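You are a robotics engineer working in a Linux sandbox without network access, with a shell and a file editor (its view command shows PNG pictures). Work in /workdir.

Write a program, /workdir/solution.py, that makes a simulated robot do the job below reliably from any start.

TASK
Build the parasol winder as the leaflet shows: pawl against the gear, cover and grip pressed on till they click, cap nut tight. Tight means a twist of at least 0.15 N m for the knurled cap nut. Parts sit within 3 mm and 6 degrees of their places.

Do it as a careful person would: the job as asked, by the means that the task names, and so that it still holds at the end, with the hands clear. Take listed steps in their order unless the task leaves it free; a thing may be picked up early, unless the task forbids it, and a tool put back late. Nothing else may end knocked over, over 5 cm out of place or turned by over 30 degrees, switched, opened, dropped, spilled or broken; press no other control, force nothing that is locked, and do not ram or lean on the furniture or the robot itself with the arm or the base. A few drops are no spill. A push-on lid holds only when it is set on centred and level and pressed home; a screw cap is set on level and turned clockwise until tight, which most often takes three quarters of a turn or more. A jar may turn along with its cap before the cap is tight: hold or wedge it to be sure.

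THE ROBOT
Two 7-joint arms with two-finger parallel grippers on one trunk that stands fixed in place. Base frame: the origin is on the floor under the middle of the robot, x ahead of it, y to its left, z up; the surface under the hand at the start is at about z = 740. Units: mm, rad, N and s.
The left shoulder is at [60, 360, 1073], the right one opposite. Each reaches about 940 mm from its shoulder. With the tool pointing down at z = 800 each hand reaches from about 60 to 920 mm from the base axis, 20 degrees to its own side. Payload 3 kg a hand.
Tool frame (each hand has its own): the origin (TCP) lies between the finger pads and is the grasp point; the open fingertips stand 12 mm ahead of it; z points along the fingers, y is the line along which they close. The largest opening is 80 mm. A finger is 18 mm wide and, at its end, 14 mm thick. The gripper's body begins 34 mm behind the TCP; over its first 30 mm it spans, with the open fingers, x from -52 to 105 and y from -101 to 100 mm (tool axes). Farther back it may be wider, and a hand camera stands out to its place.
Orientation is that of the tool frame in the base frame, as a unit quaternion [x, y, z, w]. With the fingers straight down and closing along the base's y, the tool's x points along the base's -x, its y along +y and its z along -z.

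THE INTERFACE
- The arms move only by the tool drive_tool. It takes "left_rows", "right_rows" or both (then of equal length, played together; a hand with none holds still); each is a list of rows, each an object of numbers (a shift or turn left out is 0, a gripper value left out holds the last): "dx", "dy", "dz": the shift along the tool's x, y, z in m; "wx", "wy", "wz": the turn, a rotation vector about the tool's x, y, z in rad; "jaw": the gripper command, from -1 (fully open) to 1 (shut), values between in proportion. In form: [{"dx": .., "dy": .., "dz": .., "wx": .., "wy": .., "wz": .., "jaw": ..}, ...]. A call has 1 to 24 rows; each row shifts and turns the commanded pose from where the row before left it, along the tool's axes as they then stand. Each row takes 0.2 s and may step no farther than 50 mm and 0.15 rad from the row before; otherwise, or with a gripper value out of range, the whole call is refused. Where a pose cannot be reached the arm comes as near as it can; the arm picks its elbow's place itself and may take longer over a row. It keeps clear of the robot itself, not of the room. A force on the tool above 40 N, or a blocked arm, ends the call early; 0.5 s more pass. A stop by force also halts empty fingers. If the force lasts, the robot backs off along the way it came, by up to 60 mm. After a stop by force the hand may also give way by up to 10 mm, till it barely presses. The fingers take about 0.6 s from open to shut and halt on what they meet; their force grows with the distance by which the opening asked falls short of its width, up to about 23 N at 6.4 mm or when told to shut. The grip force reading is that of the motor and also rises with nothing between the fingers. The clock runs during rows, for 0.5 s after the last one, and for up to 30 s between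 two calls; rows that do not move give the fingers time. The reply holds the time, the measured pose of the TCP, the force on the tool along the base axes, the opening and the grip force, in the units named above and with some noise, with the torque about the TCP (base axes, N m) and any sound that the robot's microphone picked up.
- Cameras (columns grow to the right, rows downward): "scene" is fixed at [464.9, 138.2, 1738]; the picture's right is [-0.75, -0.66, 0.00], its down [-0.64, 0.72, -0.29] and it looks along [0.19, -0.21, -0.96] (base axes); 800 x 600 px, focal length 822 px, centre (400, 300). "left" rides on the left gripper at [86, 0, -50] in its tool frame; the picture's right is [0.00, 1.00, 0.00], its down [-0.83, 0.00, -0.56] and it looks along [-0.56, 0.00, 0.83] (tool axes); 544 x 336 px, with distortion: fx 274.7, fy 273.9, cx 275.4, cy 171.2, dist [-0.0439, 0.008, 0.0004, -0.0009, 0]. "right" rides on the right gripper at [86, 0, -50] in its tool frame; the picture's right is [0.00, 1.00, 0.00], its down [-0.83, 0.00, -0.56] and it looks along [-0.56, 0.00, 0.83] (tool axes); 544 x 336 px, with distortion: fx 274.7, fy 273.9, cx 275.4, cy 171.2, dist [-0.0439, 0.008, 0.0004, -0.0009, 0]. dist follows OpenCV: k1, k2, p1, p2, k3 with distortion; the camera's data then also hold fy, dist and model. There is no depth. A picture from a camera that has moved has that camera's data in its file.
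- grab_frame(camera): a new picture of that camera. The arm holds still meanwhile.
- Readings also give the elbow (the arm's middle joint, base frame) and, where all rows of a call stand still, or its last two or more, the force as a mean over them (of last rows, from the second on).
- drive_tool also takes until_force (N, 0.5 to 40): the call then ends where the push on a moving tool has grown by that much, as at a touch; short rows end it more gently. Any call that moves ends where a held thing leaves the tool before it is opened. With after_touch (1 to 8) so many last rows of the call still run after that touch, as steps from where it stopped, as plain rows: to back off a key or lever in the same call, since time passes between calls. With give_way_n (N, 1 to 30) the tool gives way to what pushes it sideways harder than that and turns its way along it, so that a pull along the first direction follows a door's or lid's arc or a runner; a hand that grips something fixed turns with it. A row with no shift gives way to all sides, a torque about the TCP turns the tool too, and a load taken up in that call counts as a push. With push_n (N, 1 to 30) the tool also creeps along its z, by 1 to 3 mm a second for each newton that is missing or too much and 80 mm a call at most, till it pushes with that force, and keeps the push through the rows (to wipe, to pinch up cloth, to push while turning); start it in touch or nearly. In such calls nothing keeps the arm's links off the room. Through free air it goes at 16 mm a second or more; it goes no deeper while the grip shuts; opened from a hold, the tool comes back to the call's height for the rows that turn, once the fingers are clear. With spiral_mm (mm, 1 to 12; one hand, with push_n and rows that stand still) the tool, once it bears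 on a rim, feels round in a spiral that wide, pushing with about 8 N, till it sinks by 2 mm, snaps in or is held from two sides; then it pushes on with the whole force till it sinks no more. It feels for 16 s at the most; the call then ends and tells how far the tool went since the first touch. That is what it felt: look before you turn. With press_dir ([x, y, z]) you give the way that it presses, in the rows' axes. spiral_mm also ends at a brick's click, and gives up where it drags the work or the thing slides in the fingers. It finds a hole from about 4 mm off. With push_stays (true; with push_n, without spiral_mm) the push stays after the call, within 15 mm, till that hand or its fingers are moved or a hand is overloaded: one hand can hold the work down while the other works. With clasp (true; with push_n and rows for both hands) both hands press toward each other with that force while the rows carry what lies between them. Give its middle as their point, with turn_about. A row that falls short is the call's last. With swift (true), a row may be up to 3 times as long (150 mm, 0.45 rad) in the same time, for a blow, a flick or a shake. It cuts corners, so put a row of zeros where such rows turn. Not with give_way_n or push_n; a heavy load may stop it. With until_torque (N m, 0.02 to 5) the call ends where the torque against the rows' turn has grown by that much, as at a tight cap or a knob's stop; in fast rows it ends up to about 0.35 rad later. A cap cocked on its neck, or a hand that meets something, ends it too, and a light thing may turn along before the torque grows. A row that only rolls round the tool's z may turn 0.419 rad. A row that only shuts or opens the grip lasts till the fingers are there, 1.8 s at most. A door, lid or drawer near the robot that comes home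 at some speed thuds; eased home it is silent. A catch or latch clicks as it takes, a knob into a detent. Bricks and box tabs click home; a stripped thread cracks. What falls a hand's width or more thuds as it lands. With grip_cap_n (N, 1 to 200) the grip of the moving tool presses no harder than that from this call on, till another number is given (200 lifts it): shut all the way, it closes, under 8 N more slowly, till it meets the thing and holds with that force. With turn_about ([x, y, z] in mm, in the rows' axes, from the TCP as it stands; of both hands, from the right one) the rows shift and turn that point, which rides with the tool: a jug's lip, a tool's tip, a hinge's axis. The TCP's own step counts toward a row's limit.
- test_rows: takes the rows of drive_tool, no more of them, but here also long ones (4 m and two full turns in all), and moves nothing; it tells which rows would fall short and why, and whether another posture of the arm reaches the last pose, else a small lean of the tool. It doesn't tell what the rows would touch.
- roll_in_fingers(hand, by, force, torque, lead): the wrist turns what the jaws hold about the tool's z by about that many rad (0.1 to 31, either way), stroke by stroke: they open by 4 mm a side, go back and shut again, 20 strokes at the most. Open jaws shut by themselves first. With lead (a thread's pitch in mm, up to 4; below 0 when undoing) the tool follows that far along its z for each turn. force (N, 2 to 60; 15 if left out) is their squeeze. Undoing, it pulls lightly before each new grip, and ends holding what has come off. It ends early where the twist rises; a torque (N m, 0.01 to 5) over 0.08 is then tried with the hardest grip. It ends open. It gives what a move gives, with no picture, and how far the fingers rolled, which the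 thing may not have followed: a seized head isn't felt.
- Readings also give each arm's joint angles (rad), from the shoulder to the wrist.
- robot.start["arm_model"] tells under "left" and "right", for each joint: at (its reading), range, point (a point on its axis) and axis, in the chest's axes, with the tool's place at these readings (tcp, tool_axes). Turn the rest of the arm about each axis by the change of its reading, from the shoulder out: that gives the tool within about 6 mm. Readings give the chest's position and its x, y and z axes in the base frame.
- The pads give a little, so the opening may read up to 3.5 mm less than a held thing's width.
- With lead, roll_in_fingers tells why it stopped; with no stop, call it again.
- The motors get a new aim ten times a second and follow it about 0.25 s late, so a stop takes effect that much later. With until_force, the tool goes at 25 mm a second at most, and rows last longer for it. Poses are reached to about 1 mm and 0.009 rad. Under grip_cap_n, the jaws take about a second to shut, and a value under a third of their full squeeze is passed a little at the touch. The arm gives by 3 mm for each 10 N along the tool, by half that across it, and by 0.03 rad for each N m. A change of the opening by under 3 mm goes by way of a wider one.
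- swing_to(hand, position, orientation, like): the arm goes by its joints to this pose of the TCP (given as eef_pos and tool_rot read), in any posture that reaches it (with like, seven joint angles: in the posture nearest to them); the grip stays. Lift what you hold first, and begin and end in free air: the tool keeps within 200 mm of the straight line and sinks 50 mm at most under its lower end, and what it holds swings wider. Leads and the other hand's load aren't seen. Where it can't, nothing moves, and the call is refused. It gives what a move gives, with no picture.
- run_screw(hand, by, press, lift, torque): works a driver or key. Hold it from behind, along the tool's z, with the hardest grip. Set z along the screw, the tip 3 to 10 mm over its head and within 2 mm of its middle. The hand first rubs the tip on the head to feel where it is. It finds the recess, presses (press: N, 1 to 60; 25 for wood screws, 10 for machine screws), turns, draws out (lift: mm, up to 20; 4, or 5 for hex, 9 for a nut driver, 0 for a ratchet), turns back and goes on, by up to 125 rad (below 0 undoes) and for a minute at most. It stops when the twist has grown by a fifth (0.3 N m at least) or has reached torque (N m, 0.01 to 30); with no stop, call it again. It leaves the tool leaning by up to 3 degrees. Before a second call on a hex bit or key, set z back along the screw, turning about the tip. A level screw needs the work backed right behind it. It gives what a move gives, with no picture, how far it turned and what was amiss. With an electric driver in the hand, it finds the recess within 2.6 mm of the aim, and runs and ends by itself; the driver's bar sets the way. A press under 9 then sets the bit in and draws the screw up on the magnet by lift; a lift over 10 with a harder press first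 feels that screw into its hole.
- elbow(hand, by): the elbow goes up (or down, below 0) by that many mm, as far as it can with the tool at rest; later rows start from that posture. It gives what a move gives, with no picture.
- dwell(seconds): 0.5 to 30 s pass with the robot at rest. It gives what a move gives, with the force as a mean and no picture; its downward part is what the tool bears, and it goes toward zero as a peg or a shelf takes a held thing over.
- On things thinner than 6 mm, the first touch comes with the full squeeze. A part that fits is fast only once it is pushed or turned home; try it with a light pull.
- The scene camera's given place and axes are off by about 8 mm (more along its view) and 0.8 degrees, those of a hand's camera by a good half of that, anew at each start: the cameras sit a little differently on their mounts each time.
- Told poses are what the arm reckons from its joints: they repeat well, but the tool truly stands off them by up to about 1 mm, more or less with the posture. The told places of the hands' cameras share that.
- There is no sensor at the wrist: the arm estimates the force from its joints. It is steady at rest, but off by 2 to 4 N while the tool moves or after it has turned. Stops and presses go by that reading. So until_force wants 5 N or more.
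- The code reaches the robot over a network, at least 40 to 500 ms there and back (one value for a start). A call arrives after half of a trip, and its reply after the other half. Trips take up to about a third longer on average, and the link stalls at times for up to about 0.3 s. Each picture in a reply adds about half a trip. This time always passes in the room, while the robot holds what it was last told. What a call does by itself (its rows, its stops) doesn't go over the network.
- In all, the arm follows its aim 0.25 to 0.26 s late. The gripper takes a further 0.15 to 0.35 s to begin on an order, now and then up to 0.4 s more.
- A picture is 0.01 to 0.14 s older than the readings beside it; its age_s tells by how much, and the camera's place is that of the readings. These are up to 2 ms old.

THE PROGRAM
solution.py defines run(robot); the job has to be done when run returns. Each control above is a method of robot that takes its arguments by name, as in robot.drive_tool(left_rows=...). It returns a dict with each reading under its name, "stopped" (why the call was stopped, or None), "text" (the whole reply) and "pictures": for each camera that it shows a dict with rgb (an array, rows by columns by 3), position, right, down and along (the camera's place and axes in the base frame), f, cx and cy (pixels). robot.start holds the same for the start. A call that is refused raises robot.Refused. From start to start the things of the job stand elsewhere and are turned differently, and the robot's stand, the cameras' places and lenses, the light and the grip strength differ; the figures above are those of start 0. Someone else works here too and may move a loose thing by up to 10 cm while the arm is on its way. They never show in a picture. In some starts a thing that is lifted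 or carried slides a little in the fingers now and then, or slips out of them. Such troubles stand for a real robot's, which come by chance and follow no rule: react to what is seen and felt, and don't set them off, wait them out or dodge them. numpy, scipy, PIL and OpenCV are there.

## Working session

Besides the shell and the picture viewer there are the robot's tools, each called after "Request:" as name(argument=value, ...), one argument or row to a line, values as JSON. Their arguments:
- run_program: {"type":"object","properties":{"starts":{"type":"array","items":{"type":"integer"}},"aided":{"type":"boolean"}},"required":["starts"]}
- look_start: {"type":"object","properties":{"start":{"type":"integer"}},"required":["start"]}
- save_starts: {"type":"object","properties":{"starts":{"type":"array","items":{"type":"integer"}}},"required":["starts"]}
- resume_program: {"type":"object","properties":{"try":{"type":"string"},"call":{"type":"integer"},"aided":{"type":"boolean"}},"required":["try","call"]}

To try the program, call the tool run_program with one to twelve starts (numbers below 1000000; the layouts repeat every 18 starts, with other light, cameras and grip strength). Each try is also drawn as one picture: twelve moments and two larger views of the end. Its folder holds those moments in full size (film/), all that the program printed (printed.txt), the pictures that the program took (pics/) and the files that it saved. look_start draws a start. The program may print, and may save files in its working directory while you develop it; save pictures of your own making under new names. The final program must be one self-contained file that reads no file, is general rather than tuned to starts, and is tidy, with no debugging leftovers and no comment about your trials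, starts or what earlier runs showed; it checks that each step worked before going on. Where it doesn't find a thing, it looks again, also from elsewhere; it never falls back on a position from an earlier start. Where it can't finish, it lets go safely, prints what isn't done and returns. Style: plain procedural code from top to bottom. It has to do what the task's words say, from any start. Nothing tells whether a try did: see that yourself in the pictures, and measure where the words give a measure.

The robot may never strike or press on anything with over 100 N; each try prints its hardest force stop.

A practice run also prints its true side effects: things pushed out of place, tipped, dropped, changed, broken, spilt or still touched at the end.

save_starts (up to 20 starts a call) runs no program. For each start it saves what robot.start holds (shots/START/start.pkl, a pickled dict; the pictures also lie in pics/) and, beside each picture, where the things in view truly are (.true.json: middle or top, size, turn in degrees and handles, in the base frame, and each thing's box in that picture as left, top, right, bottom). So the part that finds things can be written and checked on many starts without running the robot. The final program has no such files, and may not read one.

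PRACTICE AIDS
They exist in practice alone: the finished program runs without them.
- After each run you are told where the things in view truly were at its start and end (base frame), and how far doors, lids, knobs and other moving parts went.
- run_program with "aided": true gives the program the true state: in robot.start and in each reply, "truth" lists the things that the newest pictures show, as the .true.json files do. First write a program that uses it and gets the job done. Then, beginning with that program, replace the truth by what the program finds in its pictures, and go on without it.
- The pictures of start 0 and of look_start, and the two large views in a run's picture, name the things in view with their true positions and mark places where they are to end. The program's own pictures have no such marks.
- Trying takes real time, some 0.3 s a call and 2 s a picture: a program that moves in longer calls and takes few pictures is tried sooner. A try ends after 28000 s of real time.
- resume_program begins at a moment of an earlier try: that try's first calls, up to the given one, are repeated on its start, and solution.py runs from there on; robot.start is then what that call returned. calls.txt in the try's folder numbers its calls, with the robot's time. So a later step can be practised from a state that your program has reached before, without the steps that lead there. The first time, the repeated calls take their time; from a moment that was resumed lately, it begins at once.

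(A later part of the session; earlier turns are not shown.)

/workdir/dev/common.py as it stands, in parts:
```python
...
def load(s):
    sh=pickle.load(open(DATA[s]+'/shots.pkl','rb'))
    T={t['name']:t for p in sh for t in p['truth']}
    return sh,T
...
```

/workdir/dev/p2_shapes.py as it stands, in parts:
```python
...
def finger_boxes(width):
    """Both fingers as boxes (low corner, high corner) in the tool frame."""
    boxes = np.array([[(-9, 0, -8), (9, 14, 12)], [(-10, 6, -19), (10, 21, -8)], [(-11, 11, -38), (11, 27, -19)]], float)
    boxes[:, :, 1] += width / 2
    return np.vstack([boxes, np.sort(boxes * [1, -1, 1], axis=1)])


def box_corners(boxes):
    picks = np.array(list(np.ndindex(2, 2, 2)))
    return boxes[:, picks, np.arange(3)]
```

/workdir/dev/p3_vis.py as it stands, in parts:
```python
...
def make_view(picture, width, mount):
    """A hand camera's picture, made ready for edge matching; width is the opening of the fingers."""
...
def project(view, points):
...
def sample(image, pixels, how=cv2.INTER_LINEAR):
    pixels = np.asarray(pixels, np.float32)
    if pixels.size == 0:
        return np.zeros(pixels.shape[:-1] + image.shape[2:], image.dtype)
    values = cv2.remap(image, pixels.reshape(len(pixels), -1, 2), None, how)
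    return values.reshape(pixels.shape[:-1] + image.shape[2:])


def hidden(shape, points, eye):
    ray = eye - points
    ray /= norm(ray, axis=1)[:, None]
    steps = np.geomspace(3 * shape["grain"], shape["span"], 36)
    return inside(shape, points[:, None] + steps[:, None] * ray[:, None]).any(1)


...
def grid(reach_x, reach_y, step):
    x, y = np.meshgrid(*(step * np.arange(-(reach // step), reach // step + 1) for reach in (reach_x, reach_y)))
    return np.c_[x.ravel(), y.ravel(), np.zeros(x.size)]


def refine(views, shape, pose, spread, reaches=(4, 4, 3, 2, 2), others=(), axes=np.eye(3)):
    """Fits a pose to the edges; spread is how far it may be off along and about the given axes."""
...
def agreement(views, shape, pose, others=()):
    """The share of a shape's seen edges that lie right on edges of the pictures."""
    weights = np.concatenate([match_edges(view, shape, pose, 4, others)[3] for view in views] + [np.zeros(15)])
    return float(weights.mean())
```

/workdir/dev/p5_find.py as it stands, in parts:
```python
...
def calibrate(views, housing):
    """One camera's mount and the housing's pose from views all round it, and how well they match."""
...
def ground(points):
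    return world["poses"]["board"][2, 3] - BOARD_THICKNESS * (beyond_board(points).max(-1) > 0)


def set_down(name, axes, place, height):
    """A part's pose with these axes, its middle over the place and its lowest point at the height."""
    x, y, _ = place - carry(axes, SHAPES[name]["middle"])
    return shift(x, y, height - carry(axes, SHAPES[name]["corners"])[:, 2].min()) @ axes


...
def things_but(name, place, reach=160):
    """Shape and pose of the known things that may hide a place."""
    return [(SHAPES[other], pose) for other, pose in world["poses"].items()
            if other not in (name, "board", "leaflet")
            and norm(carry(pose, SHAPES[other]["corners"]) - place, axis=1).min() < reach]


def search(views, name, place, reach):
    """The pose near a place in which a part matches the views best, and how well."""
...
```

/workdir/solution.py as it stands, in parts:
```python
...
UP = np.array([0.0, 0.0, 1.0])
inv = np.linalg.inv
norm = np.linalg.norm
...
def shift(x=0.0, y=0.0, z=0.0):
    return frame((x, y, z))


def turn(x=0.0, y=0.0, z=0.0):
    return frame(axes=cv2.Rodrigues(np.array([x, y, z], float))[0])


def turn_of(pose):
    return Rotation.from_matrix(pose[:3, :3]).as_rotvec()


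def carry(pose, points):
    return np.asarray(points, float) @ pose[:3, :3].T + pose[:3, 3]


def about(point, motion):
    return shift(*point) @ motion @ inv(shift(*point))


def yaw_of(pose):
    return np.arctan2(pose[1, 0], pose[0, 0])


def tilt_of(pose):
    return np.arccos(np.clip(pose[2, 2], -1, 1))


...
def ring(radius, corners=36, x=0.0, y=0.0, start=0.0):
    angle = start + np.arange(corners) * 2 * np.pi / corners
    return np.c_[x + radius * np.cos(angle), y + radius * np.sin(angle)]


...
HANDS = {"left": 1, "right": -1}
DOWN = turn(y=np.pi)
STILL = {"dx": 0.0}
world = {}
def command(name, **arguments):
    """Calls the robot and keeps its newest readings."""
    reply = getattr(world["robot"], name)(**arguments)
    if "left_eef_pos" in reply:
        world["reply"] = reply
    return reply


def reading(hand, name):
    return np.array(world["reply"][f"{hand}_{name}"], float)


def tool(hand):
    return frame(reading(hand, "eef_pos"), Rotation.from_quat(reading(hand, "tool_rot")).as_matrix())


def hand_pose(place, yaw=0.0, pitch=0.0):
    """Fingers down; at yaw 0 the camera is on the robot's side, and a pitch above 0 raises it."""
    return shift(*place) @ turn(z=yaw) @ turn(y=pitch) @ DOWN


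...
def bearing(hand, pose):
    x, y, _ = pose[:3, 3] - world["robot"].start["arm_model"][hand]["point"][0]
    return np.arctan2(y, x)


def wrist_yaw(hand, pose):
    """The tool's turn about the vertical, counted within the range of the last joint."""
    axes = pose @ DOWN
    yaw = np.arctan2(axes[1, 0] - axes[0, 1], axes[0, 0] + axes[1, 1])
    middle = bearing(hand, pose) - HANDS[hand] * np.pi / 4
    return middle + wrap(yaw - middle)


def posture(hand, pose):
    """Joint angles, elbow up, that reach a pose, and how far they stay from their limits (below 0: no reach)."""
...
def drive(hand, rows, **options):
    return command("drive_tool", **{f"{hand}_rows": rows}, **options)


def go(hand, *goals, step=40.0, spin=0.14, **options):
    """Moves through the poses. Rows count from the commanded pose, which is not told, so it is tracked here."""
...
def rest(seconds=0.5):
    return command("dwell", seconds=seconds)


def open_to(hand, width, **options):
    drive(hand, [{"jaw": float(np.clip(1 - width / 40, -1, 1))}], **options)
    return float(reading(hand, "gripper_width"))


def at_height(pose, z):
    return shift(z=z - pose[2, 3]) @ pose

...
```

```bash
cd /workdir; export OMP_NUM_THREADS=1 OPENBLAS_NUM_THREADS=1; 
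cat > dev/p6_plan.py <<'E'


# ---------------------------------------------------------------- planning

# How each part is held: its width there, the heights between which the pads touch it, and the hand's
# first turn about the bore and the step to the next one, in degrees (step 0: any turn will do).
GRIPS = {"bush": (24, 12, 18.6, 0, 0), "spindle": (11, 48, 72, 0, 60), "spool": (38, 8, 18, 0, 0),
         "gear": (40, 1.5, 8, 15, 30), "pawl": (14, 2, 9, 0, 180), "spacer": (23, 4, 14, 0, 0),
         "cover": (58, 31, 43, 0, 180), "crank": (24, 4, 16, 0, 180), "nut": (26, 2, 10, 0, 36),
         "grip": (22, 14, 38, 0, 0)}
# Each part's place on the housing, and how far above it the part first meets the others and is let go.
SEATS = {"bush": (shift(-18, 0, 44.3), 12, 4), "spindle": (shift(-18, 0, 47.3), 16, 0),
         "spool": (shift(-18, 0, 66.3), 65, 14), "gear": (shift(-18, 0, 84.3), 47, 3),
         "pawl": (shift(20, 11, 85.3) @ turn(z=np.radians(230)), 9.5, 0), "spacer": (shift(-18, 0, 92.3), 39, 1),
         "cover": (shift(-18, 0, 56), 75, 0), "crank": (shift(-18, 0, 106.3), 25, 0),
         "nut": (shift(-18, 0, 122.3), 9, 0), "grip": (shift(42, 0, 116.3), 18, 0)}
HAND_BODY = np.array([[(-24, -101, -110), (24, 101, -34)], [(-52, -55, -220), (55, 55, -42)],
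                      [(55, -20, -100), (106, 20, -30)]], float)
TRAVEL_HEIGHT = 165


def obstacles(but=None):
    """Points on all known things."""
    clouds = [carry(pose, SHAPES[name]["edges"][:, :3]) for name, pose in world["poses"].items() if name != but]
    if "leaflet" in world["poses"]:
        clouds.append(carry(world["poses"]["leaflet"], grid(216, 152, 8) + (0, 148, 8)))
    return np.vstack(clouds)


def clearance(pose, width, cloud):
    """The gap between the hand and the points of a cloud, up to 15; below 0 where it would touch the ground."""
    boxes = np.vstack([finger_boxes(width), HAND_BODY])
    corners = carry(pose, box_corners(boxes))
    if (corners[..., 2] - ground(corners)).min() < 0.3:
        return -1.0
    points = carry(inv(pose), cloud[cloud[:, 2] > corners[..., 2].min() - 0.3])
    points = points[norm(points[:, :2], axis=1) < 125, None]
    return norm(np.maximum(np.maximum(boxes[:, 0] - points, points - boxes[:, 1]), 0), axis=2).min(initial=15)


def travel_pose(pose):
    return at_height(pose, max(pose[2, 3], world["poses"]["board"][2, 3] + TRAVEL_HEIGHT))


def in_reach(hand, *poses):
    return all(HANDS[hand] * pose[1, 3] > -230 and posture(hand, pose)[1] > 0.1 for pose in poses)


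def grasps(name, pitches):
    """Poses of the tool in a part's frame, each with the pitch of the hand against the part."""
    _, low, high, first, step = GRIPS[name]
    rise = world["poses"][name][2, :2]
    spins = np.radians(np.arange(first, 360, step or 15)) + (0 if step else np.arctan2(rise[1], rise[0]))
    middle = (14 * (name == "cover"), 0, (low + high) / 2)
    return [(hand_pose(middle, spin, pitch) @ shift(z=(high - low) / 2 - 12 - back), pitch)
            for spin in spins for pitch in pitches for back in (0, 2)]


def alike(name, pose):
    """The poses that look the same as this one."""
    count = FOLDS[name] or 24
    return [pose @ turn(z=2 * np.pi * k / count) for k in range(count)]


def strain(hand, pose):
    """How far a pose is from the hand's easiest: on its own side, fingers down, wrist in mid range."""
    twist = wrist_yaw(hand, pose) - bearing(hand, pose) + HANDS[hand] * np.pi / 4
    return 0.03 * twist ** 2 + tilt_of(pose @ DOWN) + max(0, -HANDS[hand] * pose[1, 3]) / 300


def plan(name, pitches, goals_for):
    """The easiest hand, grasp, opening and goal for moving a part, or None; goals_for gives a grasp's goals."""
    cloud, width, picks = obstacles(name), GRIPS[name][0], []
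    for index, (grasp, pitch) in enumerate(grasps(name, pitches)):
        pose = world["poses"][name] @ grasp
        gap = clearance(pose, width + 6, cloud) if pose[2, 2] < -0.4 else 0
        if gap > 1.5:
            picks += [(strain(hand, pose) + 2 * abs(pitch) + 3 / gap + 0.3 * (index % 2), hand, grasp,
                       width + 6 + min(gap - 1.5, 8)) for hand in HANDS]
    least, best = np.inf, None
    for cost, hand, grasp, opening in sorted(picks, key=lambda pick: pick[0]):
        pose = world["poses"][name] @ grasp
        if cost + 0.3 > least:
            break
        if not in_reach(hand, pose, shift(z=40) @ pose):
            continue
        ends = [(clearance(goal @ grasp, width + 6, cloud), goal) for goal in goals_for(grasp)]
        ends = [(cost + strain(hand, goal @ grasp) + 3 * tilt_of(goal) + 3 / gap, goal) for gap, goal in ends if gap > 1]
        for total, goal in sorted(ends, key=lambda end: end[0]):
            if total < least and in_reach(hand, goal @ grasp, shift(z=80) @ goal @ grasp):
                least, best = total, (hand, grasp, opening, goal)
    return best


def aimed(place, distance, yaw, pitch):
    """The tool pose at which its camera looks at a place."""
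    return hand_pose(place, yaw, pitch) @ shift(*-carry(CAMERA, distance * UP))


def outlooks(hand, name, place, yaw):
    """Two poses, one on each side of a yaw, from which a hand's camera sees a place from close by."""
    cloud, others, poses = obstacles(), things_but(name, place, 80), []
    for side in (-1, 1):
        tries = [(abs(swing - 0.6) + 2 * abs(pitch) + distance / 40, aimed(place, distance, yaw + side * swing, pitch))
                 for swing in np.arange(-2.4, 3, 0.3) for pitch in (0, 0.35, -0.3) for distance in (135, 165, 200)]
        for _, pose in sorted(tries, key=lambda entry: entry[0]):
            eye = carry(pose, CAMERA[:3, 3])
            if (all(norm(eye - carry(other, CAMERA[:3, 3])) > 70 for other in poses)
                    and clearance(shift(z=-12) @ pose, 80, cloud) >= 15
                    and not any(hidden(shape, carry(inv(at), place + grid(8, 8, 8)), carry(inv(at), eye)).any()
                                for shape, at in others) and in_reach(hand, pose, travel_pose(pose))):
                poses.append(pose)
                break
    return poses
E
cat > dev/e5.py <<'E'

import pickle,time
NAMES={'bush':'small white bush','spindle':'winder spindle','spool':'cord spool','gear':'brass ratchet gear','pawl':'red pawl','spacer':'spacer sleeve','cover':'beige winder cover','crank':'crank arm','nut':'knurled cap nut','grip':'grey crank grip'}
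SH=[]
def snap(h,tag=''):
    rest()
    r=command('grab_frame',camera=h); w=float(reading(h,'gripper_width'))
    p=dict(r['pictures'][h]); p.update(tag=tag,hand=h,tool=tool(h),truth=r.get('truth'),w=w,mount=world['mount'][h],poses=dict(world['poses'])); SH.append(p)
    world['T'].update({t['name']:t for t in r.get('truth') or []})
    return dict(make_view(p,w,world['mount'][h]),hand=h)
def travel(h,p):
    return go(h,travel_pose(world['aim'][h]),travel_pose(p),p)
def use(h):
    o='left' if h=='right' else 'right'
    park=hand_pose((400,HANDS[o]*420,1000))
    if norm(tool(o)[:3,3]-park[:3,3])>20: travel(o,park)
    if h in world['housing']:
        d=world['housing'][h]@inv(world['poses']['housing'])
        for n in FIXED+tuple(world['done']): world['poses'][n]=d@world['poses'][n]
def L(P): 
    P=inv(world['poses']['housing'])@P
    return f'{P[:3,3]} yaw {np.degrees(yaw_of(P)):.1f} lean {np.degrees(P[:2,2])}'
def D(P): return f'{P[:3,3]} {np.degrees(turn_of(P))}'
def st(h,tag,held):
    r=world['reply']
    print('   ',tag,L(tool(h)@held),'F',reading(h,'ft_force'),'w',reading(h,'gripper_width'),r['stopped'],[l for l in r['text'].split('\n') if not l.startswith(('left_','right_','chest','time_s'))and l],flush=True)
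def tr(n):
    t=world['T'][NAMES[n]]; c=world['T']['winder housing']['centre']
    return f"truth {-(t['centre'][1]-c[1])},{t['centre'][0]-c[0]} z {t.get('foot_top_z')} yaw {t['yaw']+90} tilt {t.get('tilt')}"
def bore_turn(vs,Q):
    tone=sum(np.log(sample(v['rgb'],project(v,carry(Q,np.c_[ring(6.2,120),np.full(120,18)])))[:,2]+10) for v in vs)
    return Q@turn(z=np.angle(-(tone*np.exp(6j*np.arange(120)*np.pi/60)).sum())/6)
def locate(h,n,c,yaw):
    vs=[]
    for p in outlooks(h,n,c,yaw): travel(h,p); vs.append(snap(h,n+' locate'))
    q,P=search(vs,n,c,8)
    if n=='spool': P=bore_turn(vs,P)
    world['poses'][n]=P; print('  located',n,round(q,2),D(P),P[2,3]-ground(c))
def step(n):
    seat,entry,free=SEATS[n]
    goals=lambda g:alike(n,world['poses']['housing']@shift(z=free)@seat)
    pl=plan(n,(0,-.17,.17,-.35,.35),goals)
    if pl is None: print('no plan',n); return False
    h=pl[0]; use(h); P=world['poses'][n]
    locate(h,n,carry(P,SHAPES[n]['middle']),wrist_yaw(h,P@pl[1]))
    h2,g,op,goal=plan(n,(0,-.17,.17,-.35,.35),goals)
    if h2!=h: print('hand changed'); h=h2; use(h)
    P=world['poses'][n]; sh=SHAPES[n]; H=world['poses']['housing']; goal=shift(z=-free)@goal
    print(n,h,'pick yaw',np.degrees(wrist_yaw(h,P@g)),'place yaw',np.degrees(wrist_yaw(h,goal@g)),'open',op)
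    open_to(h,op); travel(h,shift(z=45)@P@g); go(h,P@g,step=8); rest(); st(h,'at grasp',inv(g))
    print('   grasp miss',D(inv(P@g)@tool(h)))
    drive(h,[{'jaw':1}],grip_cap_n=6); drive(h,[{'jaw':1},STILL],grip_cap_n=200); st(h,'shut',inv(g))
    held=inv(tool(h))@P; del world['poses'][n]
    v=snap(h,n+' shut'); SH[-1]['held']=held
    def inhand(v,held,s): return inv(v['tool'])@refine([v],sh,v['tool']@held,s,(6,5,4,4,3,3,2,2),axes=v['tool'][:3,:3])
    TIGHT=(.15,2,1,.005,.005,.05); LOOSE=(3,2,3,.02,.1,.05)
    print('   shut tight',D(g@inhand(v,held,TIGHT)),'loose',D(g@inhand(v,held,LOOSE)),'prior',D(g@held))
    go(h,shift(z=30)@world['aim'][h],step=10)
    hover=shift(z=entry+7)@goal@g
    top=H[2,3]+(150 if 'spindle' in world['done'] else 110)+g[2,3]
    go(h,at_height(world['aim'][h],top),at_height(hover,top),hover,step=30)
    v=snap(h,n+' hover'); SH[-1]['held']=held
    print('   hover tight',D(g@inhand(v,held,TIGHT)),'loose',D(g@inhand(v,held,LOOSE)))
    held=inhand(v,held,TIGHT); st(h,'hover',held); print('   ',tr(n))
    oth=[(SHAPES[k],world['poses'][k]) for k in ['pole']+world['done']]+[(sh,v['tool']@held)]
    H2=refine([v],SHAPES['housing'],H,(1,1,1,.001,.001,.005),(4,4,3,3,2,2),oth); print('   housing seen',L(H2),agreement([v],SHAPES['housing'],H2,oth))
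    under={'bush':None,'pawl':None,'spindle':'bush','grip':'crank'}.get(n,'spindle')
    goal=H2@inv(H)@goal
    if under:
        U=refine([v],SHAPES[under],H2@inv(H)@world['poses'][under],(.15,1,.15,.001,.001,.001),(4,4,3,3,2,2),[o for o in oth if o[0] is not SHAPES[under]],axes=v['tool'][:3,:3])
        pt=carry(U,{'bush':(0,0,18),'spindle':(0,0,74),'crank':(60.3,0,27)}[under]); print('   under',carry(inv(H2),pt))
        goal[:2,3]=pt[:2]
    held=inv(tool(h))@v['tool']@held
    go(h,shift(z=entry+3)@goal@inv(held),step=2); st(h,'above',held); print('    aim',L(goal))
    ok=go(h,shift(z=free-(2 if free==0 else 0))@goal@inv(held),step=2,until_force=6); st(h,'down',held)
    left=(tool(h)@held)[2,3]-goal[2,3]-free
    if left>2 and n not in('nut',):
        snap(h,n+' stuck')
        drive(h,[STILL]*3,push_n=10 if n not in('cover','grip') else 28,spiral_mm=3,press_dir=(-tool(h)[2,:3]).tolist()); st(h,'spiral',held); world['aim'][h]=tool(h)
        left=(tool(h)@held)[2,3]-goal[2,3]-free
        if left>2: go(h,shift(z=-left)@tool(h),step=2,until_force=6); st(h,'down2',held)
    elif n in('cover','grip'):
        drive(h,[STILL]*10,push_n=28,press_dir=(-tool(h)[2,:3]).tolist()); st(h,'press',held); world['aim'][h]=tool(h)
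    if n=='pawl':
        go(h,shift(z=2)@world['aim'][h]); c=(tool(h)@held)[:3,3]
        go(h,about(c,turn(z=-.23))@world['aim'][h],spin=.03); st(h,'turned',held)
    if n=='nut':
        snap(h,n+' on')
        for k in range(3):
            r=command('roll_in_fingers',hand=h,by=12,lead=1.25,torque=.25); st(h,'roll',held); snap(h,n+' rolled'); print('   ',tr('nut'),tr('crank'))
            if r['stopped']: break
        world['aim'][h]=tool(h)
    snap(h,n+' in'); print('   ',tr(n))
    open_to(h,GRIPS[n][0]+7); st(h,'open',held)
    go(h,at_height(world['aim'][h],H[2,3]+185),step=15); open_to(h,80)
    vs=[]; c=carry(goal,sh['middle']); c[2]=max(c[2],H[2,3]+100)
    for yaw in (.1,1.4): travel(h,aimed(c,150,-HANDS[h]*yaw,0)); vs.append(snap(h,n+' check'))
    world['poses'][n]=goal; world['done'].append(n)
    for k in dict.fromkeys([n]+['spindle']*('spindle' in world['done'])):
        oth=[(SHAPES[j],world['poses'][j]) for j in ['housing']+world['done'] if j!=k]
        P=refine(vs,SHAPES[k],world['poses'][k],(2,2,2,.03,.03,.1),(6,6,5,4,4,3,2,2),oth); world['poses'][k]=P
        print('  CHECK',k,L(P),round(agreement(vs,SHAPES[k],P,oth),2),tr(k))
    return abs(world['T'][NAMES[n]]['centre'][2]-carry(goal,sh['middle'])[2])<5
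def run(robot):
    np.set_printoptions(precision=2,suppress=True,linewidth=200); t0=time.time()
    world.update(robot=robot,reply=robot.start,mount={h:np.eye(4) for h in HANDS},housing={},done=[]); world['aim']={h:tool(h) for h in HANDS}
    T=world['T']={t['name']:t for t in robot.start['truth']}
    H=shift(*T['winder housing']['centre'][:2],750.6)@turn(z=-np.pi/2); l=T['winder leaflet']
    world['poses']={n:H for n in FIXED}
    world['poses']['leaflet']=shift(*l['centre'])@turn(z=np.radians(l['yaw']))@shift(0,-100,-132)@turn(x=LEAFLET_SLOPE)
    for n in ORDER:
        t=T[NAMES[n]]; c=np.array(t['centre'],float); world['poses'][n]=set_down(n,turn(z=np.radians(t['yaw'])),c,ground(c))
    try:
        for h,s in HANDS.items():
            use(h); vs=[]
            for yaw,pitch,d in [(-.6,0,150),(0.3,-.25,180),(1.3,0,150),(2.0,.45,160),(2.9,0,150)]:
                go(h,aimed(H[:3,3]+50*UP,d,-s*yaw,pitch)); vs.append(snap(h,'calib'))
            world['mount'][h],world['housing'][h],q=calibrate(vs,H); print(h,world['housing'][h][:3,3]-H[:3,3],q)
        for n in ORDER:
            if not step(n): break
    finally:
        pickle.dump(SH,open('shots.pkl','wb')); print(time.time()-t0)
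    print('\n'*3000)
E
cat dev/p[1-6]*.py dev/e5.py > solution.py; python3 -c "import solution"; python3 - <<'E'
import json,glob
for s in (7,10,11,12,14,16):
    t=json.load(open(glob.glob(f'/workdir/shots/{s}/pics/*scene.true.json')[0]))
    t=t if isinstance(t,list) else list(t.values())[0]
    print(s,[(x['name'].split()[-1],*x['centre'][:2],x.get('tilt')) for x in t])
E
```

```text
Traceback (most recent call last):
  File "<stdin>", line 5, in <module>
TypeError: 'float' object is not iterable
```

Request:
run_program(
  starts=[12,16,7,11],
  aided=true,
)

```text
start 12: the program crashed; ended at 0 s after 0 calls; force stops 0; side effects: none; picture: runs/008_start12/film.png
truly, at the start (base frame, mm): small white bush middle [478.0, 60.0, 749.0], turned -148.0 degrees; winder spindle middle [479.0, -152.0, 782.0], turned -176.0 degrees; cord spool middle [476.0, -43.0, 749.0], turned 9.0 degrees; brass ratchet gear middle [538.0, -240.0, 755.0], turned -110.0 degrees; spacer sleeve middle [526.0, 145.0, 758.0], turned -180.0 degrees; crank arm middle [739.0, 20.0, 765.0], turned -104.0 degrees; red pawl middle [607.0, -262.0, 755.0], turned -168.0 degrees; beige winder cover middle [718.0, 232.0, 772.0], turned 88.0 degrees; knurled cap nut middle [700.0, -105.0, 759.0], turned 87.0 degrees; grey crank grip middle [720.0, -275.0, 770.0], turned 90.0 degrees; winder housing middle [610.0, -30.0, 798.0], turned -90.0 degrees; winder job board middle [645.0, -30.0, 755.0], turned -90.0 degrees
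truly, at the end (base frame, mm): small white bush middle [478.0, 60.0, 749.0], turned -148.0 degrees; winder spindle middle [479.0, -152.0, 782.0], turned -176.0 degrees; cord spool middle [476.0, -43.0, 749.0], turned 9.0 degrees; brass ratchet gear middle [538.0, -240.0, 755.0], turned -110.0 degrees; spacer sleeve middle [526.0, 145.0, 758.0], turned -180.0 degrees; crank arm middle [739.0, 20.0, 765.0], turned -104.0 degrees; red pawl middle [607.0, -262.0, 755.0], turned -168.0 degrees; beige winder cover middle [718.0, 232.0, 772.0], turned 88.0 degrees; knurled cap nut middle [700.0, -105.0, 759.0], turned 87.0 degrees; grey crank grip middle [720.0, -275.0, 770.0], turned 90.0 degrees; winder housing middle [610.0, -30.0, 798.0], turned -90.0 degrees; winder job board middle [645.0, -30.0, 755.0], turned -90.0 degrees
Traceback (most recent call last):
  File "solution.py", line 905, in run
    H=shift(*T['winder housing']['centre'][:2],750.6)@turn(z=-np.pi/2); l=T['winder leaflet']
                                                                          ~^^^^^^^^^^^^^^^^^^
KeyError: 'winder leaflet'

start 16: the program ran to its end; ended at 669 s after 337 calls; force stops 0; side effects: none; picture: runs/008_start16/film.png
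truly, at the start (base frame, mm): small white bush middle [723.0, -5.0, 760.0], turned 104.0 degrees; winder spindle middle [605.0, -337.0, 782.0], turned -118.0 degrees; cord spool middle [530.0, 233.0, 760.0], turned -109.0 degrees; brass ratchet gear middle [372.0, -133.0, 744.0], turned -18.0 degrees; spacer sleeve middle [533.0, 301.0, 747.0], turned -94.0 degrees; crank arm middle [751.0, -189.0, 765.0], turned -147.0 degrees; red pawl middle [664.0, -252.0, 755.0], turned -150.0 degrees; beige winder cover middle [687.0, 178.0, 772.0], turned -59.0 degrees; knurled cap nut middle [638.0, -167.0, 759.0], turned 33.0 degrees; grey crank grip middle [763.0, -296.0, 770.0], turned 10.0 degrees; winder housing middle [610.0, -30.0, 798.0], turned -90.0 degrees; winder job board middle [645.0, -30.0, 755.0], turned -90.0 degrees; winder leaflet middle [924.0, -40.0, 873.0], turned -92.0 degrees
truly, at the end (base frame, mm): winder spindle middle [609.0, -12.0, 840.0], turned 136.0 degrees; brass ratchet gear middle [609.0, -12.0, 840.0], turned -163.0 degrees; spacer sleeve middle [610.0, -12.0, 851.0], turned -172.0 degrees; crank arm middle [588.0, 8.0, 871.0], turned 136.0 degrees; beige winder cover middle [610.0, -30.0, 829.0], turned -90.0 degrees; knurled cap nut middle [609.0, -12.0, 889.0], turned 111.0 degrees; grey crank grip middle [763.0, -296.0, 770.0], turned 10.0 degrees; winder housing middle [610.0, -30.0, 798.0], turned -90.0 degrees; winder job board middle [645.0, -30.0, 755.0], turned -90.0 degrees; winder leaflet middle [924.0, -40.0, 873.0], turned -92.0 degrees

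start 7: the program crashed; ended at 0 s after 0 calls; force stops 0; side effects: none; picture: runs/008_start7/film.png
truly, at the start (base frame, mm): small white bush middle [686.0, 346.0, 749.0], turned 180.0 degrees; winder spindle middle [653.0, -324.0, 782.0], turned 86.0 degrees; cord spool middle [689.0, 293.0, 760.0], turned 122.0 degrees; brass ratchet gear middle [426.0, -156.0, 744.0], turned 108.0 degrees; spacer sleeve middle [774.0, -35.0, 758.0], turned -59.0 degrees; crank arm middle [768.0, 61.0, 765.0], turned -71.0 degrees; red pawl middle [696.0, -192.0, 755.0], turned 51.0 degrees; beige winder cover middle [791.0, 197.0, 772.0], turned 101.0 degrees; knurled cap nut middle [733.0, -137.0, 759.0], turned -28.0 degrees; grey crank grip middle [748.0, -203.0, 770.0], turned 140.0 degrees; winder housing middle [660.0, 20.0, 798.0], turned -90.0 degrees; winder job board middle [695.0, 20.0, 755.0], turned -90.0 degrees
truly, at the end (base frame, mm): small white bush middle [686.0, 346.0, 749.0], turned 180.0 degrees; winder spindle middle [653.0, -324.0, 782.0], turned 86.0 degrees; cord spool middle [689.0, 293.0, 760.0], turned 122.0 degrees; brass ratchet gear middle [426.0, -156.0, 744.0], turned 108.0 degrees; spacer sleeve middle [774.0, -35.0, 758.0], turned -59.0 degrees; crank arm middle [768.0, 61.0, 765.0], turned -71.0 degrees; red pawl middle [696.0, -192.0, 755.0], turned 51.0 degrees; beige winder cover middle [791.0, 197.0, 772.0], turned 101.0 degrees; knurled cap nut middle [733.0, -137.0, 759.0], turned -28.0 degrees; grey crank grip middle [748.0, -203.0, 770.0], turned 140.0 degrees; winder housing middle [660.0, 20.0, 798.0], turned -90.0 degrees; winder job board middle [695.0, 20.0, 755.0], turned -90.0 degrees
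Traceback (most recent call last):
  File "solution.py", line 905, in run
    H=shift(*T['winder housing']['centre'][:2],750.6)@turn(z=-np.pi/2); l=T['winder leaflet']
                                                                          ~^^^^^^^^^^^^^^^^^^
KeyError: 'winder leaflet'

start 11: the program crashed; ended at 0 s after 0 calls; force stops 0; side effects: none; picture: runs/008_start11/film.png
truly, at the start (base frame, mm): small white bush middle [572.0, 284.0, 760.0], turned 84.0 degrees; winder spindle middle [555.0, -129.0, 793.0], turned 75.0 degrees; cord spool middle [545.0, 353.0, 760.0], turned 39.0 degrees; brass ratchet gear middle [595.0, -214.0, 755.0], turned -53.0 degrees; spacer sleeve middle [476.0, 266.0, 747.0], turned 92.0 degrees; crank arm middle [742.0, 132.0, 765.0], turned -158.0 degrees; red pawl middle [674.0, -183.0, 755.0], turned -147.0 degrees; beige winder cover middle [734.0, 319.0, 772.0], turned 63.0 degrees; knurled cap nut middle [650.0, -90.0, 759.0], turned 90.0 degrees; grey crank grip middle [758.0, -178.0, 770.0], turned -110.0 degrees; winder housing middle [610.0, 70.0, 798.0], turned -90.0 degrees; winder job board middle [645.0, 70.0, 755.0], turned -90.0 degrees
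truly, at the end (base frame, mm): small white bush middle [572.0, 284.0, 760.0], turned 84.0 degrees; winder spindle middle [555.0, -129.0, 793.0], turned 75.0 degrees; cord spool middle [545.0, 353.0, 760.0], turned 39.0 degrees; brass ratchet gear middle [595.0, -214.0, 755.0], turned -53.0 degrees; spacer sleeve middle [476.0, 266.0, 747.0], turned 92.0 degrees; crank arm middle [742.0, 132.0, 765.0], turned -158.0 degrees; red pawl middle [674.0, -183.0, 755.0], turned -147.0 degrees; beige winder cover middle [734.0, 319.0, 772.0], turned 63.0 degrees; knurled cap nut middle [650.0, -90.0, 759.0], turned 90.0 degrees; grey crank grip middle [758.0, -178.0, 770.0], turned -110.0 degrees; winder housing middle [610.0, 70.0, 798.0], turned -90.0 degrees; winder job board middle [645.0, 70.0, 755.0], turned -90.0 degrees
Traceback (most recent call last):
  File "solution.py", line 905, in run
    H=shift(*T['winder housing']['centre'][:2],750.6)@turn(z=-np.pi/2); l=T['winder leaflet']
                                                                          ~^^^^^^^^^^^^^^^^^^
KeyError: 'winder leaflet'
```

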